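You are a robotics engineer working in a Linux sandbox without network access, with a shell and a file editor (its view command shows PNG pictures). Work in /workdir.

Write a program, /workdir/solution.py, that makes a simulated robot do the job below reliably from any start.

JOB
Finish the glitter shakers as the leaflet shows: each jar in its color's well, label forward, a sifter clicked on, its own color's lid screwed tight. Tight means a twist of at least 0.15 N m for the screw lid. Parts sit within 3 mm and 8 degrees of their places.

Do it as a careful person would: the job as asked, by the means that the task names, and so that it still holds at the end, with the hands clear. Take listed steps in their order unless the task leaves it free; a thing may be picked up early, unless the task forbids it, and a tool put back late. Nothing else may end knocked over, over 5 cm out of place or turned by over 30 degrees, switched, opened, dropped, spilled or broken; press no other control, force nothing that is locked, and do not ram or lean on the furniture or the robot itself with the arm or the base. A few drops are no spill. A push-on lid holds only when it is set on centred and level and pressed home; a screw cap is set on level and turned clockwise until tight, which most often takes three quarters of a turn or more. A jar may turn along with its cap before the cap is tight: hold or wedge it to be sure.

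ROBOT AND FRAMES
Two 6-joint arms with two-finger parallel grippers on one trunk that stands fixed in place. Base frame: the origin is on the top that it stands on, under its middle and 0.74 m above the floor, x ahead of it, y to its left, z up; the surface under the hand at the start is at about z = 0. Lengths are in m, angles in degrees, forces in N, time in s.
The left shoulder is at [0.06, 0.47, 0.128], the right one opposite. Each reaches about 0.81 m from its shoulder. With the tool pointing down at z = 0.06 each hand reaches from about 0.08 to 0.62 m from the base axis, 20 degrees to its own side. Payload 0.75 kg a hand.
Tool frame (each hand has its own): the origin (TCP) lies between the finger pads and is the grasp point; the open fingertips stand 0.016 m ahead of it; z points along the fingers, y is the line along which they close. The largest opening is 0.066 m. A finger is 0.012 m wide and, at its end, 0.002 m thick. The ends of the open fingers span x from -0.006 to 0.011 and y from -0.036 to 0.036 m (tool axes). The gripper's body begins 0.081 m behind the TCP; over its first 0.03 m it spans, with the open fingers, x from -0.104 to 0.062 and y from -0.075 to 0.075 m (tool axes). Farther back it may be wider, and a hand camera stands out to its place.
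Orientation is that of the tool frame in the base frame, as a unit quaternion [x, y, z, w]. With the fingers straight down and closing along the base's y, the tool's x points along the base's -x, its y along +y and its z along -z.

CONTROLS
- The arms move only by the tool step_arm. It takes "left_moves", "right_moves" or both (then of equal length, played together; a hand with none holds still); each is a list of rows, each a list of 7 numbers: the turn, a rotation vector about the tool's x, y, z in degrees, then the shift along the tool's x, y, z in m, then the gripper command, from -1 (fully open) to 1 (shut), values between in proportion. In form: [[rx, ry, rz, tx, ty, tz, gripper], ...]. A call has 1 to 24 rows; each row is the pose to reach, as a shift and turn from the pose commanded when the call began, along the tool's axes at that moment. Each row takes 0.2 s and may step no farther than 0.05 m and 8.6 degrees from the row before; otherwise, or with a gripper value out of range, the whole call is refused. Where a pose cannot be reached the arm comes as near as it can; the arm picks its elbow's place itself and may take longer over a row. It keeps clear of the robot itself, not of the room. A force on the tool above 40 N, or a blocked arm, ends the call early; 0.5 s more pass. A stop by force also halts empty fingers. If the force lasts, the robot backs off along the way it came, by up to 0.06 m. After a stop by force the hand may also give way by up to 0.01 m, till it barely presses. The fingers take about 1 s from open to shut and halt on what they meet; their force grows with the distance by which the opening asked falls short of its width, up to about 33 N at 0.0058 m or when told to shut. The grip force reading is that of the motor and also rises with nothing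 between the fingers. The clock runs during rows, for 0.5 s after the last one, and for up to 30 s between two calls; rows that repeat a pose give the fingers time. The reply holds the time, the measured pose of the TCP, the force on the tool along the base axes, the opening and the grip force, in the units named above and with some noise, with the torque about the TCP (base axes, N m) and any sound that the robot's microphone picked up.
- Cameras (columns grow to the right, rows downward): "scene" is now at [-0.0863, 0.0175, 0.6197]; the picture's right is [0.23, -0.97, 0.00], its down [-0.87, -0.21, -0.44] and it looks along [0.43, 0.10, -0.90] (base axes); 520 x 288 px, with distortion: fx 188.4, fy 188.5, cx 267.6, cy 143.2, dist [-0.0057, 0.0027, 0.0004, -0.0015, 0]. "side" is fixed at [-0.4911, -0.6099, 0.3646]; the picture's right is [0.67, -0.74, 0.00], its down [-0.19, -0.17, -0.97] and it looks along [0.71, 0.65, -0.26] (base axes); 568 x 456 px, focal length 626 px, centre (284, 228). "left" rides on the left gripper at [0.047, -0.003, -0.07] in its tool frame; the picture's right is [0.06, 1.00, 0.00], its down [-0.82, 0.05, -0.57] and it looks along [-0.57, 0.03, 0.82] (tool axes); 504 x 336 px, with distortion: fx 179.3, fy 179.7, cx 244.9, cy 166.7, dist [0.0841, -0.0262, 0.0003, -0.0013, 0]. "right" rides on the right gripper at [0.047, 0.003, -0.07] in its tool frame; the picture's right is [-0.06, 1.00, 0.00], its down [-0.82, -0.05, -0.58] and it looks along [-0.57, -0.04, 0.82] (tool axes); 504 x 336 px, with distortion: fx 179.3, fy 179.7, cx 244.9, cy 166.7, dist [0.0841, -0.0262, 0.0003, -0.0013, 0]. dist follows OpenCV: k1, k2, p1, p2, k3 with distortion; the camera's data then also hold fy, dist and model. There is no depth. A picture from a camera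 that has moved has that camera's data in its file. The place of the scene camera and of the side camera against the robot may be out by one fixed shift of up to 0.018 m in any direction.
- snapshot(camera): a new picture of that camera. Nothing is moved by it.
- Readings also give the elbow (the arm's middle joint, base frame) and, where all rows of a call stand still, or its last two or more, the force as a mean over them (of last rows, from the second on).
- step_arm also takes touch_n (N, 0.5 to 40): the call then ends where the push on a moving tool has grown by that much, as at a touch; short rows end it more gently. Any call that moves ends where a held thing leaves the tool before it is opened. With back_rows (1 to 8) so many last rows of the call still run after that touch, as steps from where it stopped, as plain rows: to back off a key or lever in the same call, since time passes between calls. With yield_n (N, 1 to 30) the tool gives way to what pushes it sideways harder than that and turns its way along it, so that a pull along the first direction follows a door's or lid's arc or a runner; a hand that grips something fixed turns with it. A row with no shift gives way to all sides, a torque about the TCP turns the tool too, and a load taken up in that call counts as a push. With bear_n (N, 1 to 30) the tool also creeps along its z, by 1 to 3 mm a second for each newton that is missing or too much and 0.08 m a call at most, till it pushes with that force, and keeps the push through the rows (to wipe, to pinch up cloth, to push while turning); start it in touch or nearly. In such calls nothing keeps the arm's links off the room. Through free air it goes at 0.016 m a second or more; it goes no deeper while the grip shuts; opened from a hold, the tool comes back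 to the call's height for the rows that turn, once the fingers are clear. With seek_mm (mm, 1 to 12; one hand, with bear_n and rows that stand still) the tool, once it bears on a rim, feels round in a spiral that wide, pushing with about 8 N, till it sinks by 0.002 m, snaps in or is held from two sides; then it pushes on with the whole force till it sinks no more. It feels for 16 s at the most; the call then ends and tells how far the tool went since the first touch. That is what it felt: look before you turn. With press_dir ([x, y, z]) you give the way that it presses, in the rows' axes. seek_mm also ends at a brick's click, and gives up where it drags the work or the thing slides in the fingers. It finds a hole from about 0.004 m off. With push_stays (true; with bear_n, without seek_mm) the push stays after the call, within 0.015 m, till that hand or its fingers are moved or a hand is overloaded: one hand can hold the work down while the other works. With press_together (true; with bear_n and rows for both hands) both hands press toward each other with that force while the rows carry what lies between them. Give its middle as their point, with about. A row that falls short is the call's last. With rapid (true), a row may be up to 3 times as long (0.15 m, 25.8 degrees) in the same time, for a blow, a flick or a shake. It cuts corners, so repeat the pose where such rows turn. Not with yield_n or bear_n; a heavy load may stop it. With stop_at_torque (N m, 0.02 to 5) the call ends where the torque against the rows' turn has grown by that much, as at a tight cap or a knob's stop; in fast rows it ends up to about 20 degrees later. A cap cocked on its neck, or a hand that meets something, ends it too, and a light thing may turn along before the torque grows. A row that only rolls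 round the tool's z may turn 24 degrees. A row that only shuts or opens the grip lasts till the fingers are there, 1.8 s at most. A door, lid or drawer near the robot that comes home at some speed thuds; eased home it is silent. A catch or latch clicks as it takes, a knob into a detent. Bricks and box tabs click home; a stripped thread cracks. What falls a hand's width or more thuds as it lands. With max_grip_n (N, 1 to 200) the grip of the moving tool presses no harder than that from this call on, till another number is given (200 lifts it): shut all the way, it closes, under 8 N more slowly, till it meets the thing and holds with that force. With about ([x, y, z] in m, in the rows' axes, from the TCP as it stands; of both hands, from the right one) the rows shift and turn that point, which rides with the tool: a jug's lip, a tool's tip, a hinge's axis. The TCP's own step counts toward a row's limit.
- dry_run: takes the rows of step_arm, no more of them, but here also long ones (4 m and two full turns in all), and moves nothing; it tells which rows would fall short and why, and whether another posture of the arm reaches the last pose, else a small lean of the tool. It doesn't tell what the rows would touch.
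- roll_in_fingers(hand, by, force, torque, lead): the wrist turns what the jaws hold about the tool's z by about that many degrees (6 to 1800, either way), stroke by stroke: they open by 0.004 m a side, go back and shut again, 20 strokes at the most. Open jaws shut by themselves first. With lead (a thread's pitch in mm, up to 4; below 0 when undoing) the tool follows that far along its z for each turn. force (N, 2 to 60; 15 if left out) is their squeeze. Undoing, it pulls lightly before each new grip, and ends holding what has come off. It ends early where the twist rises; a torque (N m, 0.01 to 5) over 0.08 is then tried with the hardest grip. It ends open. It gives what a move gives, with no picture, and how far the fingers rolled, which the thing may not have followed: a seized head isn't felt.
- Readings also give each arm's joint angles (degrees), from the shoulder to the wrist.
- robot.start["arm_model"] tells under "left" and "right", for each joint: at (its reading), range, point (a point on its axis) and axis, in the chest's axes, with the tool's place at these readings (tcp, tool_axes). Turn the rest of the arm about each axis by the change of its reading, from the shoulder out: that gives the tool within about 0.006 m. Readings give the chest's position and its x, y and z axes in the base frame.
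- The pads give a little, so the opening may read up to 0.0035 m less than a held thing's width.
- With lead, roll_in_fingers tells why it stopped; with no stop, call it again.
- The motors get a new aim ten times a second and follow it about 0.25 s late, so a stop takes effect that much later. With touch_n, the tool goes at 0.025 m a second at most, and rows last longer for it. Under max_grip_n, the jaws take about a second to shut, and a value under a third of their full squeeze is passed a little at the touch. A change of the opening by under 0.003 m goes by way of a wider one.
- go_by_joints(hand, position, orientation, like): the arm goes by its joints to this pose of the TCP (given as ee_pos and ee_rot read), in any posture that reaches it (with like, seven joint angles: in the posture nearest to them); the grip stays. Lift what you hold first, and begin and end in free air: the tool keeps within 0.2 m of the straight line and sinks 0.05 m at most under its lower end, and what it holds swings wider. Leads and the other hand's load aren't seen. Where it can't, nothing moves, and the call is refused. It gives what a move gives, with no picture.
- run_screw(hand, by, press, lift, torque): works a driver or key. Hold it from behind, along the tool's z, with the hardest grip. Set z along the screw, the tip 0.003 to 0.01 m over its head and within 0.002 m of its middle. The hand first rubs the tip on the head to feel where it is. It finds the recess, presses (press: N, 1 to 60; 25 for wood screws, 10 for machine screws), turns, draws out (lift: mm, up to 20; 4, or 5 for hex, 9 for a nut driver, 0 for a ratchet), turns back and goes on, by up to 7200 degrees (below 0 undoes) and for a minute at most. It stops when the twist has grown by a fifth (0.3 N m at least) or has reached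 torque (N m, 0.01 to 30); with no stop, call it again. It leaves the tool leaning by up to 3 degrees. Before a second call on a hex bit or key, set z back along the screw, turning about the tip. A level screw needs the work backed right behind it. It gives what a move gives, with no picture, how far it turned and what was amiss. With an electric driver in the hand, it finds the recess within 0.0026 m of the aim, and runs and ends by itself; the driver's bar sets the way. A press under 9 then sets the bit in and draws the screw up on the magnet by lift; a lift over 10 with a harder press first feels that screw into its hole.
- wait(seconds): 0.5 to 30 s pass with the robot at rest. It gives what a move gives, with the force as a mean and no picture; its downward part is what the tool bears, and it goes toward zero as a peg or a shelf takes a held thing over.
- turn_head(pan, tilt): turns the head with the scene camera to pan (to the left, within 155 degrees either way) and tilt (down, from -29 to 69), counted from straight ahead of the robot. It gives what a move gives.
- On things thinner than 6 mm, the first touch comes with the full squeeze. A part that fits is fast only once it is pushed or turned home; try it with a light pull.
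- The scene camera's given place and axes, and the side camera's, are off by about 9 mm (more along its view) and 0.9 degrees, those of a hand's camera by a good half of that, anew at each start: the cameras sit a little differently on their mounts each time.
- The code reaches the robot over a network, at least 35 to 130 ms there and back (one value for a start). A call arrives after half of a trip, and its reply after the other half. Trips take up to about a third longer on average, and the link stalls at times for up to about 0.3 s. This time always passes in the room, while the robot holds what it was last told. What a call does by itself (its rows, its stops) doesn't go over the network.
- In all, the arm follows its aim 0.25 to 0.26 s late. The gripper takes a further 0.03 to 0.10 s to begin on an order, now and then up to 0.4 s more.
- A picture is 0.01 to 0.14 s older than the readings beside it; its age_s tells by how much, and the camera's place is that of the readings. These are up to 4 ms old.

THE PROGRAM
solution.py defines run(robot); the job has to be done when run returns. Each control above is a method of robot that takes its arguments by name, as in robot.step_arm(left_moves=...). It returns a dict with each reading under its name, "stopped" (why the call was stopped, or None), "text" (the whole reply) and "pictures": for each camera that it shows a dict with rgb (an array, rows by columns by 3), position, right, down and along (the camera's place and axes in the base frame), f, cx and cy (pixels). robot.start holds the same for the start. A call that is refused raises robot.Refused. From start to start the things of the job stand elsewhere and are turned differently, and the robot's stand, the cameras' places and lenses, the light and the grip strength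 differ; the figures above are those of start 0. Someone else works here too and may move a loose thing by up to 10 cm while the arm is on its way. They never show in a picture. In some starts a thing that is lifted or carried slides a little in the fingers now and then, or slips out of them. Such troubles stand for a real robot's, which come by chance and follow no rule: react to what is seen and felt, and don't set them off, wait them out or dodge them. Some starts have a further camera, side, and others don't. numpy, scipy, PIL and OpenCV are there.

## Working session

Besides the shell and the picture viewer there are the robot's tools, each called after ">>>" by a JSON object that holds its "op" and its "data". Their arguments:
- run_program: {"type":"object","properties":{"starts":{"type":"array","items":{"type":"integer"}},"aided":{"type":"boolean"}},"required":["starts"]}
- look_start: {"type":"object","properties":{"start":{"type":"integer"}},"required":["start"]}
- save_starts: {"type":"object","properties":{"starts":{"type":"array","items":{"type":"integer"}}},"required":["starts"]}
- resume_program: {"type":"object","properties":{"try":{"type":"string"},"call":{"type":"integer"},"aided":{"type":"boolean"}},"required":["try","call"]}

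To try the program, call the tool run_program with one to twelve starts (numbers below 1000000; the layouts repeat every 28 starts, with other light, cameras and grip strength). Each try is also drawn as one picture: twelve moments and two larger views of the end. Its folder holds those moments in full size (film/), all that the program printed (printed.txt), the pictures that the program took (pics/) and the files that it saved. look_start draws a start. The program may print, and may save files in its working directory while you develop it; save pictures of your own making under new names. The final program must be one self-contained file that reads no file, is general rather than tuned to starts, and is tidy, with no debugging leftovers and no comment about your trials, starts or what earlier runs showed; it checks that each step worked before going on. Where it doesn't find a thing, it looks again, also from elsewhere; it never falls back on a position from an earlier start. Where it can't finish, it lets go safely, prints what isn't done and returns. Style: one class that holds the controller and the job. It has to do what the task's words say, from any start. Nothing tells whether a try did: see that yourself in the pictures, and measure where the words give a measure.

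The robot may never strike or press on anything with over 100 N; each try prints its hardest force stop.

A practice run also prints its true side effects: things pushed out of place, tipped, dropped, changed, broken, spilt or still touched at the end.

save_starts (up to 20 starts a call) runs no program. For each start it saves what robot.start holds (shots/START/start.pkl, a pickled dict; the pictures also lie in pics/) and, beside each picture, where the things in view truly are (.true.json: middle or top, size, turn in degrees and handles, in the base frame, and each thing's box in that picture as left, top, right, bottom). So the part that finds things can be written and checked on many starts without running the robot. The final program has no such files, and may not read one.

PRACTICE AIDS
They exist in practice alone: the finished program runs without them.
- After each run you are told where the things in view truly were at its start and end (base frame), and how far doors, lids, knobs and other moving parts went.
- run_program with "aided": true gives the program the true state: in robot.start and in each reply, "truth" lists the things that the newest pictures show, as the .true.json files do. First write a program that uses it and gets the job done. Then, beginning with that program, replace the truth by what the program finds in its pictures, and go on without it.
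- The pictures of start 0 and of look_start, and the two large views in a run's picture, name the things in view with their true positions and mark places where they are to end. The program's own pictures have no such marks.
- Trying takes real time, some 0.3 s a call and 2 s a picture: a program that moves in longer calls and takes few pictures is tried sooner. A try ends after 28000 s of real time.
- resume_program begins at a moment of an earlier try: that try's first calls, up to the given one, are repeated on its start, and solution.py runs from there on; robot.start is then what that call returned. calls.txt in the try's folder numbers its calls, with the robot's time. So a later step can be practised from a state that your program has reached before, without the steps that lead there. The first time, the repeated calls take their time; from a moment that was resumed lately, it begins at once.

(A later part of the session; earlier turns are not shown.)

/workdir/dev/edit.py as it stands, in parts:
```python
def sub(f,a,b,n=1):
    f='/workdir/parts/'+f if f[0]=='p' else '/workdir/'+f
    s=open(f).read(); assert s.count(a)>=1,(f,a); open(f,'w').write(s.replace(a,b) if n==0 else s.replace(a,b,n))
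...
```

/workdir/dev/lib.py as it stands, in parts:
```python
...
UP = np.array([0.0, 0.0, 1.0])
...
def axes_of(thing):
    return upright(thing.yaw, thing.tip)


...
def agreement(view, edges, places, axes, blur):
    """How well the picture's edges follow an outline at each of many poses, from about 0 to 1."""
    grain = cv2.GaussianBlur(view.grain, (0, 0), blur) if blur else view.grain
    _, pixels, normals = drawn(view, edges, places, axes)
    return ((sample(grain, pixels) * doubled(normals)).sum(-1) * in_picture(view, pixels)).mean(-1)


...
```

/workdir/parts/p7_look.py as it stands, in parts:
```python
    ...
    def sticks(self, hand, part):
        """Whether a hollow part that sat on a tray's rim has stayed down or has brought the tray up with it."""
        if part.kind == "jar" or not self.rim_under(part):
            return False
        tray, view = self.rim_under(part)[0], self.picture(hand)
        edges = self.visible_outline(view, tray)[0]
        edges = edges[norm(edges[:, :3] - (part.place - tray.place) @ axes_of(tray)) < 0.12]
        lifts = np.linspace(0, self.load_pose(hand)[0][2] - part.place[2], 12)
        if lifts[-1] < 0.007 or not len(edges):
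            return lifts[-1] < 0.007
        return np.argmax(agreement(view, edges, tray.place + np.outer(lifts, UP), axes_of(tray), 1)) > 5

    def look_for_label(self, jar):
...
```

```bash
cd /workdir && cat parts/p6*.py; cat dev/stuck.py dev/seq.py
```

```text
    # -- Planning ------------------------------------------------------------------------------

    def within_reach(self, hand, places, axes):
        joints = self.joints_for(hand, places, axes)
        return ((joints > JOINT_LOW) & (joints < JOINT_HIGH)).all(-1)

    def clearance(self, hand, places, axes, gap, but=(), load=None):
        """The room left round the hand, its forearm and a load (kind, hold) at each pose; -1 if out of reach."""
        balls = own = hand_balls(gap)
        if load:
            carried, (place, frame) = part_balls(load[0]), load[1]
            balls = np.vstack([balls, np.c_[carried[:, :3] @ frame.T + place, carried[:, 3]]])
        solids = self.obstacles(but)
        if all(arm.out for arm in self.arms.values()):
            solids += self.arm_solids(OTHER[hand], self.read_joints(OTHER[hand]))
        points = places[..., None, :] + balls[:, :3] @ transposed(axes)
        room = (distance_to(near(solids, points, 0.07), points) - balls[:, 3]).min(-1)
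        bulk = balls[:, 2] < -0.04
        room = np.minimum(room, (points[..., bulk, 2] - balls[bulk, 3]).min(-1))
        place, tool, joints, _ = forward(self.joints_for(hand, places, axes))
        points = place[..., None, :] + own[:, :3] @ transposed(tool)
        guard = near([cylinder(-SHOULDER[hand] * UP, *BASE_GUARD)], points, 0.08)
        room = np.minimum(room, (distance_to(guard, points) - own[:, 3] - np.minimum(own[:, 3] / 2, 0.009)).min(-1) + self.leeway)
        forearm = SHOULDER[hand] + np.linspace([0.1, 0.9], [0.6, 0.4], 6) @ joints[..., [2, 4], :]
        room = np.minimum(room, distance_to(robot_solids()[:2], forearm).min(-1) - 0.055)
        return np.where(self.within_reach(hand, places, axes), np.minimum(room, 0.025), -1)

    def column(self, hand, places, axes, rises, gap, but, load=None):
        """The least room on the way straight up from each of these poses."""
        ways = places[..., None, :] + np.array(rises)[:, None] * UP
        return self.clearance(hand, ways, np.repeat(axes[..., None, :, :], len(rises), -3), gap, but, load).min(-1)

    def comfort(self, hand, places, axes):
        """A small bonus for poses with the wrist near its middle and the arm neither folded nor stretched."""
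        joints = self.joints_for(hand, places, axes)
        radius = norm((places - SHOULDER[hand])[..., :2])
        return (-0.001 * ((joints[..., [3, 5]] / np.pi) ** 2) @ [8, 1]
                - 0.02 * np.maximum(np.abs(radius - 0.36) - 0.14, 0))

    def raised(self, hand, place, axes, height, radius=1.0):
        """That pose, at least that high, and drawn in to a radius round the shoulder and into reach."""
        out = (place - SHOULDER[hand]) * [1, 1, 0]
        radii = np.maximum(min(norm(out), radius), 0.2 if height > place[2] + 0.08 else 0) - np.arange(70) * 0.004
        places = SHOULDER[hand] * [1, 1, 0] + out / norm(out) * radii[:, None] + UP * max(place[2], height)
        return places[np.argmax(self.within_reach(hand, places, axes))], axes

    def find_way(self, hand, start, goal):
        """Of a few ways over the things, the lowest that leaves room; by how much it falls short; its least room."""
        arm, best = self.arms[hand], None
        for radius in (1.0, 0.42, 0.3):
            for height in (0, 0.07, 0.1, 0.13, 0.16, 0.2, 0.24, 0.3):
                stops = [start, self.raised(hand, *start, height), self.raised(hand, *start, height, radius),
                         self.raised(hand, *goal, height, radius), self.raised(hand, *goal, height), goal]
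                legs = [self.route(hand, a, b, 0.012) for a, b in zip(stops, stops[1:])]
                places, axes = (np.vstack([start[k][None]] + [leg[k] for leg in legs]) for k in (0, 1))
                room = self.clearance(hand, places, axes, self.gap(hand), load=arm.load and (arm.load.kind, arm.hold))
                if arm.load:
                    middles = places + apply(axes, arm.hold[0] + arm.hold[1][:, 2] * HEIGHT[arm.load.kind] / 2)
                    room = np.minimum(room, middles[:, 2] - max(HEIGHT[arm.load.kind], WIDTH[arm.load.kind]) / 2 + 0.01)
                swept = np.cumsum(np.r_[0, norm(np.diff(places[:, :2], axis=0)) + 0.05 * norm(np.diff(axes[..., 0], axis=0))])
                needed = np.minimum(room[0] + 0.25 * swept, room[-1] + 0.25 * (swept[-1] - swept))
                lack = (np.minimum(needed - 0.002, 0.022) - room).max()
                if best is None or lack < best[1]:
                    best = stops, lack, room.min()
                if lack <= 0:
                    return best
        return best

    def cross(self, hand, place, axes):
        """Take the tool to a pose by a way that keeps it and its load clear of everything."""
        stops, lack, room = self.find_way(hand, self.pose(hand), (place, axes))
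        if lack > 0.003 and room < 0.004:
            raise Trouble(f"the {hand} hand finds no clear way")
        places, frames = [], []
        for a, b in zip(stops, stops[1:]):
            if norm(a[0] - b[0]) + norm(a[1] - b[1]).max() > 1e-4:
                leg = self.route(hand, a, b, 0.035)
                places += [*leg[0], b[0]]
                frames += [*leg[1], b[1]]
        if places:
            self.drive(hand, np.array(places[:-1]), np.array(frames[:-1]))

    def use(self, hand):
        """Make a hand, or none, the working one; the other swings out to its own side."""
        for other, arm in self.arms.items():
            if other != hand and arm.out:
                self.cross(other, *station(other, *PARKED, 0.25))
            arm.out = arm.out and other == hand
        self.working = hand
        if hand:
            self.arms[hand].out = True

    def travel(self, hand, place, axes):
        self.use(hand)
        self.cross(hand, place, axes)

    def grip_pose(self, grip, part):
        return tool_for(grip.hold, part.place, upright(part.yaw + grip.turn, part.tip))

    def grip_room(self, hand, part, places, axes, gap):
        """The room that the fingers have on their way down to a part and while they shut."""
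        return np.minimum(self.column(hand, places, axes, [0, 0.01, 0.025, HOVER[part.kind]], gap, [part]),
                          self.clearance(hand, places, axes, WIDTH[part.kind], [part]))

    def grips(self, hand, part, pitches):
        """The ways in which a hand can take a part, best first. Pitches count from the part's own axis."""
        count = 1 if part.tip == ON_SIDE else 4 if part.kind == "jar" else 24
        turns, found = np.arange(count) * 2 * np.pi / count, []
        spots = [(height, GRIP_DEPTH[part.kind]) for height in GRIP_HEIGHTS[part.kind]]
        spots += LYING_JAR_GRIPS if part.kind == "jar" and part.tip else []
        for pitch, (rank, (height, depth)) in product(pitches, enumerate(spots)):
            tool = downward(np.pi if part.tip and pitch < 0 else 0, pitch * DEG)
            level = height + 0.005 * abs(tool[0, 2])
            hold = hold_for(part.kind, tool, HEIGHT[part.kind] - level if part.tip == UPSIDE_DOWN else level, depth)
            places, axes = tool_for(hold, part.place, upright(part.yaw + turns, part.tip))
            if not self.within_reach(hand, places, axes).any():
                continue
            merit = self.comfort(hand, places, axes) - 0.0001 * abs(pitch) - 0.007 * min(rank, 1)
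            for spoilt in part.spoilt:
                alike = (axes[:, :, 1] @ spoilt.closing) ** 8 * (1 if spoilt.height == height else 0.3)
                merit -= 0.008 * alike + 0.002 * (spoilt.hand == hand)
            for spare in (0.018, 0.008):
                room = self.grip_room(hand, part, places, axes, WIDTH[part.kind] + spare)
                found += [Record(hand=hand, hold=hold, height=height, turn=turns[k], gap=WIDTH[part.kind] + spare,
                                 closing=axes[k, :, 1], room=room[k], merit=merit[k] + min(room[k], 0.008) + 0.3 * spare)
                          for k in np.flatnonzero(room > 0.0005)]
        return sorted(found, key=lambda grip: -grip.merit)

    def fitting(self, hand, part, hold, index, yaws):
        """The best of these yaws for a part so held to be put home at that well, and its merit (below 0 if none)."""
        places, axes = tool_for(hold, self.seat_of(part.kind, index), upright(yaws))
        stack = [part] + [thing for thing in self.things if thing.seat == index]
        rim = WELL_DEPTH if part.kind == "jar" else HEIGHT[part.kind] * 0.85
        room = self.column(hand, places, axes, [0, rim, rim + 0.008], WIDTH[part.kind] + 0.009, stack)
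        strays = [body for other in self.loose_parts() if other is not part for body in solids_of(other)]
        if distance_to(strays, self.seat_of("jar", index) + UP * 0.045) < 0.024:
            return yaws[0], -1
        ease = sum(self.within_reach(hand, places + shift, axes) for shift in (apply(axes, PEEK[part.kind]), UP * 0.05))
        merit = np.where(room > 0.001, 0.01 + 0.005 * ease + np.minimum(room, 0.012) + self.comfort(hand, places, axes), -1)
        return yaws[merit.argmax()], merit.max()

    def home_yaws(self, part, turn=0.0):
        """The yaws at which a part, its frame turned by that much, may be put home."""
        if part.kind != "jar":
            return np.arange(24) * np.pi / 12
        return np.array([self.caddy.yaw - (self.label_turn(part) or 0) + turn])

    def direct_grip(self, part, index):
        """The best grip with which one hand can both take a part and put it home, if there is one."""
        best = None
        for hand in HANDS:
            for grip in self.grips(hand, part, [0])[:8 if part.kind == "jar" else 1]:
                merit = self.fitting(hand, part, grip.hold, index, self.home_yaws(part, grip.turn))[1]
                grip.merit += merit
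                if merit > 0 and (best is None or grip.merit > best.merit):
                    best = grip
        return best

    def stopover(self, hand, part, hold, index):
        """The part as it could be set down on a free spot for a better grip, a quarter turn more upright if it can be."""
        tip = part.tip - 1 if part.tip and (upright(0, part.tip - 1) @ hold[1][2])[2] < -0.5 else part.tip
        plain = hold_for(part.kind, downward(0), GRIP_HEIGHTS[part.kind][0])
        yaws = self.caddy.yaw + np.arange(24) * np.pi / 12
        takers = [taker for taker in HANDS if self.fitting(taker, part, plain, index, yaws[::6])[1] > 0]
        spots = level_grid([0.06, -0.45], [0.5, 0.45], 0.015).reshape(-1, 3)
        free = distance_to(self.obstacles([part]) + [footprint(tray) for tray in self.of_kind("tray")], spots + UP * 0.005)
        strain = {name: np.maximum(np.abs(norm((spots - SHOULDER[name])[:, :2]) - 0.37) - 0.12, 0) for name in HANDS}
        merit = np.minimum(free, 0.1 if tip else 0.07) - 0.05 * norm(spots - part.place) - 0.5 * strain[hand]
        if part.tip == UPRIGHT and takers:
            merit -= 0.5 * np.min([strain[taker] for taker in takers], axis=0)
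        for spot in spots[np.argsort(-np.where(free > 0.035, merit, -9))[:60]]:
            frames = upright(yaws, tip)
            feet = spot + UP * (WIDTH if tip == ON_SIDE else HEIGHT)[part.kind] / 2 - frames[..., 2] * HEIGHT[part.kind] / 2
            places, axes = tool_for(hold, feet, frames)
            room = self.column(hand, places, axes, [0, 0.02, 0.05], WIDTH[part.kind] + 0.012, [part], (part.kind, hold))
            for best in np.argsort(-np.minimum(room, 0.015) - self.comfort(hand, places, axes))[:8 if tip else 1]:
                stood = Record(**{**vars(part), "place": feet[best], "yaw": yaws[best], "tip": tip, "spoilt": []})
                if room[best] > 0.003 and (part.tip and not tip or self.onward_grip(part, stood, index)):
                    return stood
        return None

    def onward_grip(self, part, stood, index):
        """A grip that takes a part on once it rests elsewhere: home if it stands, else more upright."""
        things, self.things = self.things, [stood if thing is part else thing for thing in self.things]
        if stood.tip == UPRIGHT:
            grip = self.direct_grip(stood, index)
        else:
            grip = next((grip for hand in HANDS for grip in self.grips(hand, stood, PITCHES[stood.tip][0]) if grip.room > 0.004), None)
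        self.things = things
        return grip

    def drag_for(self, part):
        """A hand, its pose with the shut fingertips on top of a part, and a short shift toward the most room."""
        balls, shifts = part_balls(part.kind), 0.035 * heading(np.arange(16) * np.pi / 8)
        points = balls[:, :3] @ axes_of(part).T + part.place
        room = (distance_to(self.obstacles([part]), points + shifts[:, None]) - balls[:, 3]).min(-1)
        shift = shifts[np.argmax(np.minimum(room, 0.04) - 0.1 * norm(part.place + shifts - [0.25, 0, 0]))]
        top = middle_of(part) + UP * (WIDTH if part.tip == ON_SIDE else HEIGHT)[part.kind] / 2
        axes = downward(*np.array(list(product(np.arange(24) * np.pi / 12, np.array([0, 20, -20]) * DEG))).T)
        places, options = top - axes @ [0.004, 0, TIP], []
        for hand in HANDS:
            room = np.min([self.column(hand, places + way, axes, [0, 0.04], 0, [part]) for way in (0, shift)], axis=0)
            merit = np.minimum(room, 0.01) + self.comfort(hand, places, axes) - 0.02 * axes[:, 2, 2]
            options += [(merit[k], hand, places[k], axes[k], shift) for k in np.flatnonzero(room > 0)]
        return max(options, key=lambda option: option[0])[1:] if options else None

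    def rim_under(self, part):
        """The tray on whose rim a part sits and the way across that rim, if it sits on one."""
        for tray in self.of_kind("tray"):
            for number, rim in enumerate(solids_of(tray)):
                if distance_to([rim], part.place) < WIDTH[part.kind] / 2 - 0.002:
                    return tray, axes_of(tray)[:, number // 2]
        return None

    def props(self, hand, tray, part):
        """Poses in which a hand can hold a tray down, each with its leverage against a pull on that part."""
        half, frame = np.array(tray.half), axes_of(tray)
        at, spots = (part.place - tray.place) @ frame, level_grid(0.015 - half, half - 0.015, 0.01).reshape(-1, 3)
        leverage = np.min([(half - side * spots[:, :2]) / np.maximum(half - side * at[:2], 0.01) for side in (-1, 1)], (0, 2))
        spots, found = tray.place + spots @ frame.T + UP * TRAY_FLOOR, []
        for pitch, roll in product((0, 20, 35, 45, 55), (0, 90, -90)):
            axes = downward(bearing(spots - SHOULDER[hand]), pitch * DEG) @ turn(2, roll * DEG)
            ways = (spots - axes @ GRIP_POINT["sifter"])[:, None] - axes[:, None, :, 2] * [[0], [0.03], [0.07]]
            room = self.clearance(hand, ways, np.repeat(axes[:, None], 3, 1), 0).min(1)
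            found += [Record(way=ways[k], axes=axes[k], leverage=leverage[k])
                      for k in np.flatnonzero((room > 0.004) & (leverage > 0.3))]
        return sorted(found, key=lambda prop: -prop.leverage)

    def propped_grip(self, part):
        """The best grip across the rim that a part sticks on, with room for the other hand to hold the tray down."""
        (tray, across), options, shut = self.rim_under(part), [], hand_balls(0)
        for hand in HANDS:
            props = self.props(OTHER[hand], tray, part)
            balls = np.array([prop.way[:, None] + shut[:, :3] @ prop.axes.T for prop in props]).reshape(-1, 3, len(shut), 3)
            grips = [grip for grip in self.grips(hand, part, PITCHES[UPRIGHT][0]) if abs(grip.closing @ across) > 0.85]
            for grip in grips[:25]:
                arm = self.arm_solids(hand, self.joints_for(hand, *self.grip_pose(grip, part)))
                for k in np.flatnonzero((distance_to(arm, balls) - shut[:, 3]).min((1, 2)) > 0.004)[:1]:
                    grip.prop = props[k]
                    grip.merit += 0.01 * props[k].leverage + 0.02 * abs(grip.closing @ across)
                    options.append(grip)
        return max(options, key=lambda grip: grip.merit, default=None)

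    def stopover_grip(self, part, index):
        """The best grip with which a part can be taken to a stopover, if there is one."""
        for pitches in PITCHES[part.tip]:
            grips = [grip for hand in HANDS for grip in self.grips(hand, part, pitches)[:4]]
            for grip in sorted(grips, key=lambda grip: -grip.merit):
                if self.stopover(grip.hand, part, grip.hold, index):
                    return grip
        return None

def main(J):
    J.survey()
    tray, part = min(product(J.of_kind('tray'), J.of_kind('sifter')), key=lambda p: distance_to(solids_of(p[0]), p[1].place))
    if distance_to(solids_of(tray), part.place) > 0.012:
        J.survey = lambda: None
        J.work(); J.finish(); return
    for s in J.of_kind('sifter'):
        if s is not part: s.colour = 'none'
    J.survey = lambda: None
    done = []
    J.open_tasks = lambda: None if done else ('sifter', [0])
    stand = J.stand
    def st(h, s): stand(h, s); done.append(1)
    J.stand = st
    def tell(tag):
        a = J.true('sifter', part.place); T = [t for t in J.robot.truth if t['name'] == 'lid tray']
        J.say(tag, 'sif', a and (a['centre'], a['tilt'], a['foot_top_z']), 'tray', T and (T[0]['centre'], T[0]['tilt'], T[0]['yaw']), 'FR', np.array(J.state['right_wrist_force']), 'FL', np.array(J.state['left_wrist_force']),
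              'z %.1f zl %.1f' % (J.pose('right')[0][2] * 1e3, J.pose('left')[0][2] * 1e3), 'gap %.1f' % (J.gap('right') * 1e3), [l for l in J.state['text'].splitlines() if 'reach' in l or 'heard' in l] or '')
    uf = J.upward_force
    def u(h): tell('  uf ' + h); return uf(h)
    J.upward_force = u
    po = J.push_off
    def p(a, b): tell('before push'); po(a, b); J.call('snapshot', camera='right'); J.call('wait', seconds=0.5); tell('after push')
    J.push_off = p
    J.work(); J.finish()
MOST_TROUBLES = 7
"""Replay a run call by call from a saved state."""
import sys; sys.path.insert(0,'/workdir/dev')
from lib import *; from replay import *
np.set_printoptions(precision=2,suppress=True,linewidth=200)
class Seq(Replay):
    def __getattr__(s,name):
        def f(**k):
            if s.log[s.n][0]!=name: raise StopIteration('%d: %s vs %s'%(s.n+1,name,s.log[s.n][0]))
            s.n+=1
            if isinstance(s.log[s.n-1][2],str): raise Refused(s.log[s.n-1][2])
            return s.reply(s.n-1)
        return f
    def snapshot(s,camera): return s.__getattr__('snapshot')()
def at(run,n,cls=ShakerJob):
    R=Seq(run); J=cls(R); vars(J).update(pickle.load(open(R.run+'/state%04d.pkl'%n,'rb'))); R.n=n
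    J.state=next(r for _,_,r in R.log[n-1::-1] if not isinstance(r,str) and 'left_ee_pos' in r); return J
```

```bash
cd /workdir && cat > /tmp/e1.py <<'EOF'
exec(open('dev/edit.py').read())
sub('p7_look.py','''        return np.argmax(agreement(view, edges, tray.place + np.outer(lifts, UP), axes_of(tray), 1)) > 5
''','''        fits = agreement(view, edges, tray.place + np.outer(lifts, UP), axes_of(tray), 1)
        return fits[:2].max() < fits.max() - 0.1
''')
EOF
python3 /tmp/e1.py && python3 dev/build.py dev/trace.py && cd dev && OMP_NUM_THREADS=1 python3 t25.py; cat trace.py | head -80
```

```text
10 0.013948428152450093 [0.43 0.54 0.74 0.86 0.86 0.78 0.66 0.71 0.81 0.85 0.84 0.69]
023_start272 
9 0.015445747918462802 [0.48 0.51 0.53 0.62 0.75 0.79 0.78 0.68 0.72 0.87 0.93 0.85]
023_start244 
7 0.0161743260125668 [0.51 0.53 0.53 0.53 0.61 0.79 0.85 0.82 0.67 0.77 0.85 0.71]
023_start300 
9 0.01436390510569403 [0.52 0.52 0.54 0.69 0.82 0.85 0.82 0.74 0.81 0.93 0.96 0.9 ]
022_start272 

def nm(t): return t.kind[:3] + (t.colour or '')[:2] + ('' if not getattr(t, 'tip', 0) else '@%d' % t.tip)
TN = {'jar': 'glitter jar', 'sifter': 'sifter', 'lid': 'screw lid', 'caddy': 'shaker caddy'}
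class Traced(ShakerJob):
    def say(s, *a): print('#%d %.0fs' % (len(s.robot.log), s.state['time']), *a, flush=True)
    def true(s, kind, p, flat=False):
        T = [t for t in s.robot.truth or [] if t['name'] == TN[kind]]
        return min(T, key=lambda t: norm((np.array(t['centre']) - p) * [1, 1, 0.3]), default=None)
    def survey(s):
        super().survey(); s.say('survey', [a.fingers_known for a in s.arms.values()], ' '.join('%s(%.0f,%.0f)' % (nm(t), *(t.place[:2] * 1e3)) for t in s.things), 'heaps', len(s.heaps))
    def fit(s, view, thing, reach):
        s.lastfit = super().fit(view, thing, reach); return s.lastfit
    def locate(s, view, thing, reach):
        p = thing.place.copy(); ok = super().locate(view, thing, reach); f = s.lastfit
        s.say('  locate', nm(thing), ok, f and '%.2f' % f.merit, (thing.place - p) * 1e3, 'z %.1f' % (thing.place[2] * 1e3)); return ok
    def see_load(s, view):
        arm = s.arms[view.name]; h = arm.hold; super().see_load(view); k = arm.hold; s.delta = (k[0] - h[0]) * 1e3
        s.say('  load', 'UNSEEN' if k is h else '', s.delta)
    def line_up(s, hand, index, yaw):
        s.index = index; return super().line_up(hand, index, yaw)
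    def offset(s, hand, axes):
        part, index = s.arms[hand].load, s.index; foot, fr = s.load_pose(hand)
        a = s.true(part.kind, foot + UP * HEIGHT[part.kind] / 2)
        under = KINDS[KINDS.index(part.kind) - 1] if part.kind != 'jar' else 'caddy'
        b = s.true(under, s.caddy.place if under == 'caddy' else s.seat_of(under, index) + UP * HEIGHT[under] / 2)
        if a and b:
            c = np.array(b['centre']) + (turn(2, b['yaw'] * DEG) @ well_offset(index) if under == 'caddy' else 0)
            s.say('  TRUE', part.kind, hand, 'off', ((np.array(a['centre']) - c) @ axes)[:2] * 1e3, 'gap %.0f' % ((a['foot_top_z'][0] - b['foot_top_z'][1]) * 1e3), 'tilt', a['tilt'], 'yaw %.0f' % (wrap((a['yaw'] - b['yaw']) * DEG) / DEG) if under == 'caddy' else '', 'load', s.delta)
    def take(s, part, grip):
        s.say('TAKE', nm(part), grip.hand, 'for', s.errand, 'gap %.0f h %.1f pitch %.0f' % (grip.gap * 1e3, grip.height * 1e3, np.arccos(-np.clip(grip.hold[1][2, 2], -1, 1)) / DEG), part.place * 1e3); return super().take(part, grip)
    def shut_on(s, hand, kind):
        ok = super().shut_on(hand, kind); s.say('  shut', ok, '%.1f' % (s.gap(hand) * 1e3), 'gf %.0f' % s.state[hand + '_grip_force']); return ok
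    def lower(s, hand, place, axes, heights):
        if list(heights) == [-0.003] and s.arms[hand].load: s.offset(hand, axes)
        r = super().lower(hand, place, axes, heights); s.say('  lower', np.array(heights) * 1e3, 'off', (s.pose(hand)[0] - place) @ axes * [1e3, 1e3, -1e3], 'Fz %.1f' % s.state[hand + '_wrist_force'][2], 'snap' * ('heard' in s.state['text'])); return r
    def roll(s, hand, angle, pace, *a, **k):
        j = s.read_joints(hand)[5]; r = super().roll(hand, angle, pace, *a, **k)
        s.say('  roll %.0f got %.1f' % (angle / DEG, (s.read_joints(hand)[5] - j) / DEG), 'z %.1f' % (s.pose(hand)[0][2] * 1e3), 'T', np.array(r[hand + '_torque']), 'F', np.array(r[hand + '_wrist_force']), 'gap %.1f' % (s.gap(hand) * 1e3), 'STOP' * bool(r['stopped']), [l for l in r['text'].split('\n') if 'heard' in l] or ''); return r
    def screw(s, hand, lid):
        super().screw(hand, lid); s.say('  TIGHT after %.0f' % (lid.turned / DEG), s.true('lid', lid.place), s.true('caddy', lid.place)); s.last = hand, lid
    def stand(s, hand, stood): s.say('STAND', nm(stood), stood.place * 1e3); return super().stand(hand, stood)
    def deliver(s, hand, index): s.say('DELIVER', index); return super().deliver(hand, index)
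    def look_for_label(s, jar):
        s.say('LABEL', nm(jar), jar.label); super().look_for_label(jar); s.say('  label', jar.label)
    def forget(s, part): s.say('  forget', nm(part)); super().forget(part)
    def take_stock(s, views, region):
        super().take_stock(views, region); s.say('  stock', len(views), ' '.join('%s(%.0f,%.0f)' % (nm(t), *(t.place[:2] * 1e3)) for t in s.loose_parts()))
    def recover(s, trouble):
        s.say('TROUBLE', trouble); s.notes.append('#%d %s' % (len(s.robot.log), trouble))
        if len(s.notes) > MOST_TROUBLES: raise SystemError('too many troubles')
        super().recover(trouble)
    def fetch(s, *a):
        pickle.dump({k: v for k, v in vars(s).items() if k not in ('robot', 'state') and not callable(v)}, open('state%04d.pkl' % len(s.robot.log), 'wb'))
        return super().fetch(*a)
MOST_TROUBLES = 8
def main(J):
    J.work(); J.finish()
def run(robot):
    import sys
    so = sys.stdout; sys.stdout = open('out.txt', 'w')
    r = Rec(robot); J = Traced(r); J.notes = []
    try: main(J)
    except Exception: traceback.print_exc(file=so, limit=-2); traceback.print_exc(file=sys.stdout)
    sys.stdout.close(); sys.stdout = so
    print(sum(t.home for t in J.things), 'home;', '; '.join(J.notes)[:400])
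    r.save(errors=J.errors)
```

```bash
cd /workdir && for s in 226 227 228 229; do echo "=== $s"; grep -n -i -B6 -A4 "Trying again" runs/023_start$s/out.txt | cut -c1-220 | head -60; done
```

```text
=== 226
45-#341 454s   lower [21.  1.] off [0.59 0.44 1.41] Fz 1.5 
46-#358 471s   shut True 40.2 gf 27
47-#359 472s DELIVER 3
48-#359 472s STAND jarpu [105.  45.   0.]
49-#362 478s   load UNSEEN [0. 0. 0.]
50-#364 480s   lower [26. 18. 10.  4. -2.] off [-7.4   2.7  40.86] Fz 20.9 
51:Trying again, as something is in the way of the jar.
52-#364 480s TROUBLE something is in the way of the jar
53-#380 504s   locate cad True 0.93 [-0.46 -0.04 -0.04] z 0.1
54-#380 504s   locate tra True 0.96 [-0.52  0.25  0.08] z -0.0
55-#380 504s   locate tra False 0.49 [0. 0. 0.] z -0.2
--
100-#578 726s   lower [-3.] off [ 0.38  0.13 -2.44] Fz 1.7 
101-#579 727s   lower [-6.] off [ 0.63 -0.07 -5.83] Fz 1.4 
102-#580 728s   lower [-9.] off [-0.12 -0.17 -8.53] Fz 3.6 snap
103-#582 729s   lower [-12.] off [-0.53 -0.17 -9.01] Fz 11.5 
104-#585 732s TAKE sif right for 2 gap 54 h 2.5 pitch 0 [ 455.41 -308.17    4.13]
105-#590 739s   locate sif False 0.20 [0. 0. 0.] z 4.1
106:Trying again, as the sifter isn't where it was.
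107-#590 739s TROUBLE the sifter isn't where it was
108-#607 762s   locate cad True 0.96 [ 0.35  0.2  -0.02] z 0.1
109-#607 762s   locate tra True 0.95 [-0.34 -0.55 -0.05] z -0.0
110-#607 762s   locate tra True 0.84 [-24.89   1.62   0.21] z -0.0
=== 227
138-   #665 stopped: stopped in row 3 (left hand): the torque grew by the amount asked; the commanded pose is now the measured one
139-#665 815s   roll 57 got 1.5 z 102.1 T [-0.08 -0.03 -0.01] F [-0.4  0.4  2.1] gap 41.8 STOP 
140-#668 818s   TIGHT after 543 {'name': 'screw lid', 'centre': [0.328, 0.174, 0.091], 'size': [0.043, 0.043, 0.021], 'yaw': 47.0, 'tilt': 0, 'foot_top_z': [0.081, 0.102]} {'name': 'shaker caddy', 'centre': [0.328, 0.067
141-#668 818s TAKE lidgr left for 2 gap 61 h 5.0 pitch 0 [ 104.95 -107.3    -0.07]
142-#673 825s   locate lidgr True 0.96 [-0.33  0.19 -0.63] z -0.7
143-#679 832s   lower [14.  1.] off [-0.72  0.17 19.07] Fz -0.4 
144:Trying again, as the fingers met something on their way down to the lid.
145-#679 832s TROUBLE the fingers met something on their way down to the lid
146-#701 874s   locate cad True 0.87 [ 0.56 -1.24 -0.06] z 0.0
147-#701 874s   locate tra True 0.99 [ 1.02  1.72 -0.08] z 0.0
148-#701 874s   stock 4 lidwh(180,-109) lidpu(455,-12) lidgr(105,-108)
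=== 228
53-#373 445s   TRUE jar left off [-1.82 -1.27] gap -10 tilt 16 yaw 0 load [ 0.05  0.08 12.96]
54-#375 447s   lower [-3.] off [-5.76  0.08 12.89] Fz 34.8 
55-#387 458s   TRUE jar left off [-1.05 -1.91] gap -10 tilt 16 yaw 1 load [ 0.05  0.08 12.96]
56-#389 460s   lower [-3.] off [-6.9  -0.12 13.25] Fz 35.3 
57-#400 470s   TRUE jar left off [-0.41 -1.15] gap -10 tilt 17 yaw 0 load [ 0.05  0.08 12.96]
58-#402 472s   lower [-3.] off [-5.81 -2.88 12.66] Fz 30.3 
59:Trying again, as the jar keeps standing on the rim of its seat.
60-#403 472s TROUBLE the jar keeps standing on the rim of its seat
61-#419 501s   locate cad True 0.87 [-0.54 -1.14  0.01] z 0.1
62-#419 501s   locate tra True 0.95 [-0.03  3.29 -0.15] z -0.0
63-#419 501s   locate tra True 0.99 [-0.05 -0.03  0.43] z -0.0
64-#419 501s   stock 4 lidpi(361,-242) lidpu(438,-266) sif(393,-163) sif(246,-298) lidwh(473,84) sif(575,-314) sif(119,-207) lidgr(471,-87)
65-#419 501s DELIVER 1
66-#419 501s STAND jarwh [240. 195.   0.]
67-#423 507s   load  [ 0.56 -0.09 15.63]
68-#428 511s   lower [26. 18. 10.  4. -2.] off [-3.92 -2.37  8.26] Fz 25.4 
69:Trying again, as something is in the way of the jar.
70-#428 511s TROUBLE something is in the way of the jar
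71-#444 535s   locate cad True 0.89 [ 0.23  0.07 -0.02] z 0.1
72-#444 535s   locate tra True 0.99 [ 0.92  0.02 -0.  ] z -0.0
73-#444 535s   stock 4 lidpi(361,-242) lidpu(438,-266) sif(393,-163) sif(246,-298) lidwh(474,84) sif(575,-314) sif(119,-207) lidgr(471,-87)
74-#444 535s DELIVER 1
75-#444 535s STAND jarwh [225. 285.   0.]
76-#447 540s   load UNSEEN [0. 0. 0.]
77-#453 545s   lower [26. 18. 10.  4. -2.] off [-4.53 -1.51  8.95] Fz 31.0 
78-#456 548s TAKE jarwh left for 1 gap 58 h 54.0 pitch 0 [225. 285.   0.]
79-#461 552s   locate jarwh False 0.42 [0. 0. 0.] z 0.0
80:Trying again, as the jar isn't where it was.
81-#461 552s TROUBLE the jar isn't where it was
82-#481 579s   locate cad True 0.94 [0.55 0.33 0.01] z 0.1
83-#481 579s   locate tra True 0.99 [ 0.22 -0.02  0.01] z 0.0
84-#481 579s   forget jarwh
=== 229
42-#308 379s   TRUE jar left off [1.   0.01] gap 5 tilt 0 yaw -2 load [-0.88  0.26  0.02]
43-#309 380s   lower [-3.] off [ 0.53 -0.09 -1.53] Fz 0.3 
44-#312 383s   lower [-6.] off [-0.28 -0.7  -6.16] Fz 0.5 
45-#316 386s   lower [-13. -21. -30.] off [ -0.14  -0.03 -26.21] Fz -0.2 
46-#319 389s TAKE sif left for 1 gap 54 h 2.5 pitch 0 [184.06 -27.73  -0.73]
47-#326 402s   locate sif False 0.25 [0. 0. 0.] z -0.7
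48:Trying again, as the sifter isn't where it was.
49-#326 402s TROUBLE the sifter isn't where it was
50-#347 442s   locate cad True 0.90 [ 0.78 -1.18  0.05] z 0.0
51-#347 442s   locate tra True 0.99 [ 0.01 -0.39 -0.16] z 0.0
52-#347 442s   forget sif
```

```bash
cd /workdir && sed -n '28,110p' runs/023_start228/out.txt | cut -c1-200; echo; sed -n '36,75p' runs/023_start226/out.txt | cut -c1-200
```

```text
#234 305s   locate jarpi True 0.73 [-0.32 -0.12  0.27] z -0.3
#238 309s   lower [21.  1.] off [ 0.32 -0.05  1.01] Fz 0.8 
#242 313s   shut True 40.2 gf 33
#243 314s DELIVER 0
#247 322s   load  [-0.68  0.15  0.68]
#247 322s   locate cad True 0.97 [-0.56  0.07  0.02] z 0.1
#265 340s   TRUE jar left off [0.7  1.26] gap 5 tilt 0 yaw -1 load [-0.68  0.15  0.68]
#269 343s   lower [-3.] off [-0.63 -0.53 -1.9 ] Fz 0.6 
#273 347s   lower [-6.] off [-0.55 -0.48 -4.9 ] Fz 0.5 
#280 354s   lower [-13. -21. -30.] off [ -0.29  -0.09 -28.13] Fz 6.1 
#283 357s TAKE jarwh left for 1 gap 58 h 54.0 pitch 0 [438.76 266.31   3.11]
#288 364s   locate jarwh True 0.82 [-0.42 -0.57  0.59] z 3.7
#293 369s   lower [21.  1.] off [-0.41 -0.29  2.99] Fz 2.0 
#303 378s   shut True 40.0 gf 33
#304 379s DELIVER 1
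#308 386s   load  [ 0.05  0.08 12.96]
#308 386s   locate cad True 0.91 [ 0.26 -0.38 -0.04] z 0.1
#321 398s   TRUE jar left off [-2.46 -2.04] gap -9 tilt 15 yaw 1 load [ 0.05  0.08 12.96]
#323 400s   lower [-3.] off [-7.2  -0.74 13.12] Fz 34.6 
#334 410s   TRUE jar left off [-1.69 -2.68] gap -9 tilt 14 yaw 1 load [ 0.05  0.08 12.96]
#336 412s   lower [-3.] off [-7.33 -1.35 13.7 ] Fz 35.9 
#347 422s   TRUE jar left off [-1.69 -2.68] gap -9 tilt 15 yaw 0 load [ 0.05  0.08 12.96]
#349 424s   lower [-3.] off [-4.07 -1.13 13.34] Fz 35.0 
#360 434s   TRUE jar left off [-2.46 -2.04] gap -10 tilt 16 yaw 1 load [ 0.05  0.08 12.96]
#362 435s   lower [-3.] off [-7.67 -2.74 13.03] Fz 34.6 
#373 445s   TRUE jar left off [-1.82 -1.27] gap -10 tilt 16 yaw 0 load [ 0.05  0.08 12.96]
#375 447s   lower [-3.] off [-5.76  0.08 12.89] Fz 34.8 
#387 458s   TRUE jar left off [-1.05 -1.91] gap -10 tilt 16 yaw 1 load [ 0.05  0.08 12.96]
#389 460s   lower [-3.] off [-6.9  -0.12 13.25] Fz 35.3 
#400 470s   TRUE jar left off [-0.41 -1.15] gap -10 tilt 17 yaw 0 load [ 0.05  0.08 12.96]
#402 472s   lower [-3.] off [-5.81 -2.88 12.66] Fz 30.3 
Trying again, as the jar keeps standing on the rim of its seat.
#403 472s TROUBLE the jar keeps standing on the rim of its seat
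#419 501s   locate cad True 0.87 [-0.54 -1.14  0.01] z 0.1
#419 501s   locate tra True 0.95 [-0.03  3.29 -0.15] z -0.0
#419 501s   locate tra True 0.99 [-0.05 -0.03  0.43] z -0.0
#419 501s   stock 4 lidpi(361,-242) lidpu(438,-266) sif(393,-163) sif(246,-298) lidwh(473,84) sif(575,-314) sif(119,-207) lidgr(471,-87)
#419 501s DELIVER 1
#419 501s STAND jarwh [240. 195.   0.]
#423 507s   load  [ 0.56 -0.09 15.63]
#428 511s   lower [26. 18. 10.  4. -2.] off [-3.92 -2.37  8.26] Fz 25.4 
Trying again, as something is in the way of the jar.
#428 511s TROUBLE something is in the way of the jar
#444 535s   locate cad True 0.89 [ 0.23  0.07 -0.02] z 0.1
#444 535s   locate tra True 0.99 [ 0.92  0.02 -0.  ] z -0.0
#444 535s   stock 4 lidpi(361,-242) lidpu(438,-266) sif(393,-163) sif(246,-298) lidwh(474,84) sif(575,-314) sif(119,-207) lidgr(471,-87)
#444 535s DELIVER 1
#444 535s STAND jarwh [225. 285.   0.]
#447 540s   load UNSEEN [0. 0. 0.]
#453 545s   lower [26. 18. 10.  4. -2.] off [-4.53 -1.51  8.95] Fz 31.0 
#456 548s TAKE jarwh left for 1 gap 58 h 54.0 pitch 0 [225. 285.   0.]
#461 552s   locate jarwh False 0.42 [0. 0. 0.] z 0.0
Trying again, as the jar isn't where it was.
#461 552s TROUBLE the jar isn't where it was
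#481 579s   locate cad True 0.94 [0.55 0.33 0.01] z 0.1
#481 579s   locate tra True 0.99 [ 0.22 -0.02  0.01] z 0.0
#481 579s   forget jarwh
#481 579s   stock 4 lidpi(361,-242) lidpu(438,-266) sif(393,-163) sif(245,-298) lidwh(474,84) sif(575,-314) sif(119,-207) lidgr(471,-87) jarwh(210,301)
#481 579s LABEL jarwh [-0.45 -0.35 -0.26  0.01]
#485 587s   locate jarwh True 0.73 [ 1.65 -1.45 -0.19] z -0.1
#485 587s   label [-0.45 -0.35 -0.71  0.46]
#485 587s TAKE jarwh left for 1 gap 58 h 54.0 pitch 0 [211.65 299.82  -0.08]
#490 592s   locate jarwh True 0.72 [-1.09  0.79 -0.11] z -0.2
#505 606s   lower [21.  1.] off [ 0.2  -1.81  0.34] Fz 1.2 
#519 620s   shut True 40.2 gf 33
#520 621s DELIVER 1
#520 621s STAND jarwh [225. 285.   0.]
#524 624s   load  [-0.25  0.52 -1.35]
#530 629s   lower [26. 18. 10.  4. -2.] off [-0.31 -1.08  0.79] Fz 19.6 
#533 632s TAKE jarwh left for 1 gap 58 h 54.0 pitch 0 [225. 285.   0.]
#537 635s   locate jarwh True 0.67 [-0.22 -0.74  0.06] z 0.1
#541 639s   lower [21.  1.] off [ 0.92 -1.04  0.82] Fz 1.5 
#553 650s   shut True 40.2 gf 33
#554 651s DELIVER 1
#558 658s   load  [ 0.41 -0.02 -0.63]
#558 658s   locate cad True 0.96 [-0.7  -0.08 -0.02] z 0.1
#565 666s   TRUE jar left off [-0.53  0.26] gap 6 tilt 0 yaw 2 load [ 0.41 -0.02 -0.63]
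#566 666s   lower [-3.] off [-0.02 -0.65 -1.75] Fz 0.8 
#567 667s   lower [-6.] off [ 0.96 -0.01 -5.26] Fz 0.0 
#571 671s   lower [-13. -21. -30.] off [  0.49  -0.45 -27.99] Fz 7.4 
#574 674s TAKE sif right for 0 gap 54 h 2.5 pitch 0 [ 119.13 -207.27   -0.25]
#580 690s   locate sif True 0.88 [-0.02  0.45  0.05] z -0.2
#584 694s   lower [12.25  1.  ] off [-0.19 -0.16  0.94] Fz -0.1 

#299 398s DELIVER 2
#304 408s   load  [-1.5  -0.24  0.43]
#304 408s   locate cad True 0.93 [ 0.1  -0.2   0.01] z 0.1
#319 423s   TRUE jar right off [0.99 0.39] gap 6 tilt 0 yaw 0 load [-1.5  -0.24  0.43]
#320 424s   lower [-3.] off [-0.3   0.42 -1.38] Fz 1.3 
#321 425s   lower [-6.] off [-0.52  0.62 -4.19] Fz 2.1 
#324 427s   lower [-13. -21. -30.] off [ -0.62   0.55 -28.61] Fz 0.0 
#327 430s TAKE jarpu left for 3 gap 58 h 54.0 pitch 0 [506.19 380.67  -0.3 ]
#334 447s   locate jarpu True 0.79 [0.14 0.32 0.1 ] z -0.2
#341 454s   lower [21.  1.] off [0.59 0.44 1.41] Fz 1.5 
#358 471s   shut True 40.2 gf 27
#359 472s DELIVER 3
#359 472s STAND jarpu [105.  45.   0.]
#362 478s   load UNSEEN [0. 0. 0.]
#364 480s   lower [26. 18. 10.  4. -2.] off [-7.4   2.7  40.86] Fz 20.9 
Trying again, as something is in the way of the jar.
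#364 480s TROUBLE something is in the way of the jar
#380 504s   locate cad True 0.93 [-0.46 -0.04 -0.04] z 0.1
#380 504s   locate tra True 0.96 [-0.52  0.25  0.08] z -0.0
#380 504s   locate tra False 0.49 [0. 0. 0.] z -0.2
#380 504s   stock 4 sif(463,-241) sif(456,-308) lidgr(330,-205) sif(244,-216) sif(279,136) lidwh(166,-181) lidpi(86,-125) lidpu(639,-277)
#380 504s DELIVER 3
#380 504s STAND jarpu [195.  60.   0.]
#383 509s   load  [-0.69  1.08 28.57]
#389 514s   lower [26. 18. 10.  4. -2.] off [-2.64  0.49 12.77] Fz 17.0 
#392 518s TAKE jarpu right for 3 gap 58 h 54.0 pitch 0 [195.  60.   0.]
#400 538s   locate jarpu True 0.64 [-0.61 -4.87 -0.35] z -0.4
#406 544s   lower [21.  1.] off [ 0.1   0.96 -0.55] Fz 0.9 
#424 563s   shut True 41.0 gf 27
#425 563s DELIVER 3
#429 569s   load  [-0.81 -0.68  0.66]
#429 569s   locate cad True 0.97 [ 0.5  -0.19  0.01] z 0.1
#445 585s   TRUE jar right off [0.99 1.9 ] gap 6 tilt 0 yaw 4 load [-0.81 -0.68  0.66]
#450 590s   lower [-3.] off [ 1.18 -0.08 -1.39] Fz 1.2 
#452 592s   lower [-6.] off [-0.42 -1.52 -3.17] Fz 2.9 
#461 601s   TRUE jar right off [2.99 1.93] gap 5 tilt 0 yaw 4 load [-0.81 -0.68  0.66]
#464 604s   lower [-3.] off [ 1.09 -0.64 -0.59] Fz 4.5 
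#466 606s   lower [-6.] off [ 1.22 -2.14 -1.42] Fz 9.4 
#484 623s   TRUE jar right off [-1.    0.87] gap 5 tilt 3 yaw 3 load [-0.81 -0.68  0.66]
#485 624s   lower [-3.] off [ 0.45 -0.25 -1.68] Fz 0.5 
```

```bash
cd /workdir && for s in 230 231 233; do echo "=== $s"; grep -n -i -B9 -A9 "Trying again" runs/023_start$s/out.txt | cut -c1-170 | head -75; done
```

```text
=== 230
15-#210 279s   lower [21.  1.] off [0.52 0.82 2.19] Fz 1.7 
16-#214 283s   shut True 40.3 gf 23
17-#215 284s DELIVER 1
18-#220 296s   load  [ 0.48 -0.12 -0.79]
19-#220 296s   locate cad True 0.97 [ 0.17 -0.12 -0.07] z -0.0
20-#236 312s   TRUE jar left off [0.88 0.54] gap 4 tilt 0 yaw 0 load [ 0.48 -0.12 -0.79]
21-#237 313s   lower [-3.] off [ 1.3  -0.09 -2.16] Fz 1.5 
22-#238 313s   lower [-6.] off [ 0.61 -0.06 -4.58] Fz -1.0 
23-#240 315s   lower [-13. -21. -30.] off [ 0.63 -0.98 -8.63] Fz 0.6 
24:Trying again, as the white jar didn't go into its well.
25-#240 315s TROUBLE the white jar didn't go into its well
26-#256 344s   locate cad True 0.99 [-0.19 -0.02  0.01] z -0.0
27-#256 344s   locate tra True 0.99 [-0.36 -0.24 -0.16] z 0.0
28-#256 344s   stock 4 jargr(413,281) jarpu(138,171) lidwh(332,-373) sif(415,-353) sif(246,-299) sif(249,-464) sif(211,-38) lidgr(554,-394) lidpu(465,-173) lidpi(207,-162
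29-#256 344s DELIVER 1
30-#256 344s STAND jarwh [210. 240.   0.]
31-#260 350s   load  [-0.34  0.21  0.15]
32-#266 355s   lower [26. 18. 10.  4. -2.] off [-1.82 -0.19  0.69] Fz 11.0 
33-#269 358s TAKE jarwh left for 1 gap 58 h 54.0 pitch 0 [210. 240.   0.]
--
123-#598 744s   locate tra True 0.98 [-2.14  2.06 -0.  ] z 0.0
124-#605 751s   lower [12.25  1.  ] off [-0.39  0.43  1.5 ] Fz 1.0 
125-#611 757s   shut True 34.2 gf 23
126-#612 758s DELIVER 0
127-#612 758s STAND sif [195.   0.   0.]
128-#617 768s   load  [-0.47  0.02 -0.36]
129-#622 772s   lower [26. 18. 10.  4. -2.] off [ 0.39 -0.08 -0.16] Fz 9.5 
130-#625 775s TAKE sif left for 0 gap 54 h 2.5 pitch 0 [195.   0.   0.]
131-#633 797s   locate sif False 0.27 [0. 0. 0.] z 0.0
132:Trying again, as the sifter isn't where it was.
133-#633 797s TROUBLE the sifter isn't where it was
134-#650 822s   locate cad True 0.93 [-0.01  1.47 -0.01] z 0.0
135-#650 822s   locate tra True 0.99 [-0.27  0.13 -0.  ] z 0.0
136-#650 822s   forget sif
137-#650 822s   stock 4 lidwh(332,-373) lidgr(554,-394) lidpu(465,-173) lidpi(208,-162) sif(151,-27)
138-#650 822s TAKE sif left for 0 gap 54 h 2.5 pitch 0 [151.23 -27.31  -1.08]
139-#655 831s   locate sif True 0.84 [0.46 0.83 0.46] z -0.6
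140-#660 836s   lower [12.25  1.  ] off [-0.22  0.47  1.78] Fz 1.3 
141-#672 847s   shut True 34.9 gf 23
--
241-#956 1250s   lower [14.  1.] off [0.11 0.7  1.65] Fz 1.2 
242-#960 1254s   shut True 41.8 gf 23
243-#961 1255s DELIVER 0
244-#964 1258s   load  [0.28 0.09 0.18]
245-#964 1258s   locate sif True 0.86 [-0.25  0.7   0.04] z 89.1
246-#971 1265s   TRUE lid left off [-0.  0.] gap 5 tilt 0  load [0.28 0.09 0.18]
247-#972 1266s   lower [-3.] off [-0.23  0.01 -2.77] Fz 0.2 
248-#973 1267s   lower [-6.] off [-0.06 -0.12 -4.98] Fz 0.1 
249-#975 1269s   lower [-11. -17.] off [-0.45 -0.1  -6.16] Fz 0.2 
250:Trying again, as the pink lid didn't go onto its jar.
251-#975 1269s TROUBLE the pink lid didn't go onto its jar
252-#992 1293s   locate cad True 0.95 [ 1.04 -0.46 -0.03] z 0.0
253-#992 1293s   locate tra True 0.99 [ 0.46 -0.38  0.  ] z 0.0
254-#992 1293s   stock 4 
255-#992 1293s DELIVER 0
256-#992 1293s STAND lidpi [195.   0.   0.]
257-#995 1299s   load  [0.03 0.04 0.  ]
258-#1002 1305s   lower [26. 18. 10.  4. -2.] off [-0.63  0.37 -0.6 ] Fz 7.9 
259-#1005 1308s TAKE lidpi left for 0 gap 61 h 5.0 pitch 0 [195.   0.   0.]
=== 231
29-#255 350s   lower [21.  1.] off [ 0.7  -0.12  2.79] Fz 0.9 
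30-#259 354s   shut True 40.2 gf 33
31-#260 355s DELIVER 2
32-#264 364s   load  [0.25 0.4  0.12]
33-#264 364s   locate cad True 0.96 [-0.09  0.1  -0.01] z 0.1
34-#274 374s   TRUE jar left off [ 0.94 -0.45] gap 3 tilt 1 yaw 1 load [0.25 0.4  0.12]
35-#275 375s   lower [-3.] off [ 0.09 -0.52 -2.43] Fz 0.8 
36-#276 376s   lower [-6.] off [ 0.09 -0.52 -5.45] Fz 0.0 
37-#280 380s   lower [-13. -21. -30.] off [ -0.05  -0.33 -26.88] Fz 11.1 
38:Trying again, as no hand could get at the jar.
39-#283 383s TROUBLE no hand could get at the jar
40-#298 404s   locate cad True 0.94 [ 0.64  0.34 -0.06] z 0.0
41-#298 404s   locate tra True 0.99 [-0.78 -0.18  0.06] z 0.0
42-#298 404s   locate tra True 0.99 [-0.17 -0.1   0.3 ] z -0.0
43-#298 404s   stock 3 jarpu(145,359) sif(147,-229) lidwh(473,-277) lidpu(302,-312) sif(199,-358) sif(98,-332) sif(357,-5) lidpi(17,-210) lidgr(92,-88)
44-#298 404s TAKE jarpu left for 3 gap 58 h 54.0 pitch 34 [145.47 359.08   0.8 ]
45-#303 412s   locate jarpu True 0.80 [-0.47 -0.69 -0.12] z 0.7
46-#308 417s   lower [21.  1.] off [-0.45  0.19  1.28] Fz 0.7 
47-#312 422s   shut True 40.2 gf 32
=== 233
32-#256 332s DELIVER 1
33-#261 343s   load  [-0.43 -0.05  5.22]
34-#261 343s   locate cad True 0.95 [-0.05 -0.04 -0.01] z 0.1
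35-#274 356s   TRUE jar left off [-0.67  0.69] gap 4 tilt 2 yaw 0 load [-0.43 -0.05  5.22]
36-#275 356s   lower [-3.] off [ 0.58  0.7  -1.4 ] Fz 1.4 
37-#276 357s   lower [-6.] off [-0.41  0.23 -4.99] Fz 1.4 
38-#281 362s   lower [-13. -21. -30.] off [  0.79   0.7  -26.95] Fz 11.4 
39-#284 365s TAKE jarpi left for 0 gap 58 h 54.0 pitch 0 [225.36 439.25   5.88]
40-#290 376s   locate jarpi False 0.48 [0. 0. 0.] z 5.9
41:Trying again, as the jar isn't where it was.
42-#290 376s TROUBLE the jar isn't where it was
43-#308 401s   locate cad True 0.94 [-0.27  1.13 -0.01] z 0.1
44-#308 401s   locate tra True 0.99 [-0.76 -0.57 -0.14] z -0.0
45-#308 401s   locate tra True 0.99 [-0.98  0.76  0.35] z -0.1
46-#308 401s   forget jarpi
47-#308 401s   stock 4 sif(430,-208) sif(299,-120) lidgr(273,-183) lidpu(346,-193) sif(521,-254) sif(406,-33) lidwh(324,-27) lidpi(207,-346) jarpi@1(222,440)
48-#308 401s TAKE jarpi@1 left for 0 gap 58 h 54.0 pitch 48 [222.47 439.69  23.01]
49-#313 412s   locate jarpi@1 True 0.85 [-0.22 -0.54 -0.16] z 22.9
50-#320 419s   lower [21.  1.] off [ 0.48 -0.51  1.39] Fz 0.6 
```

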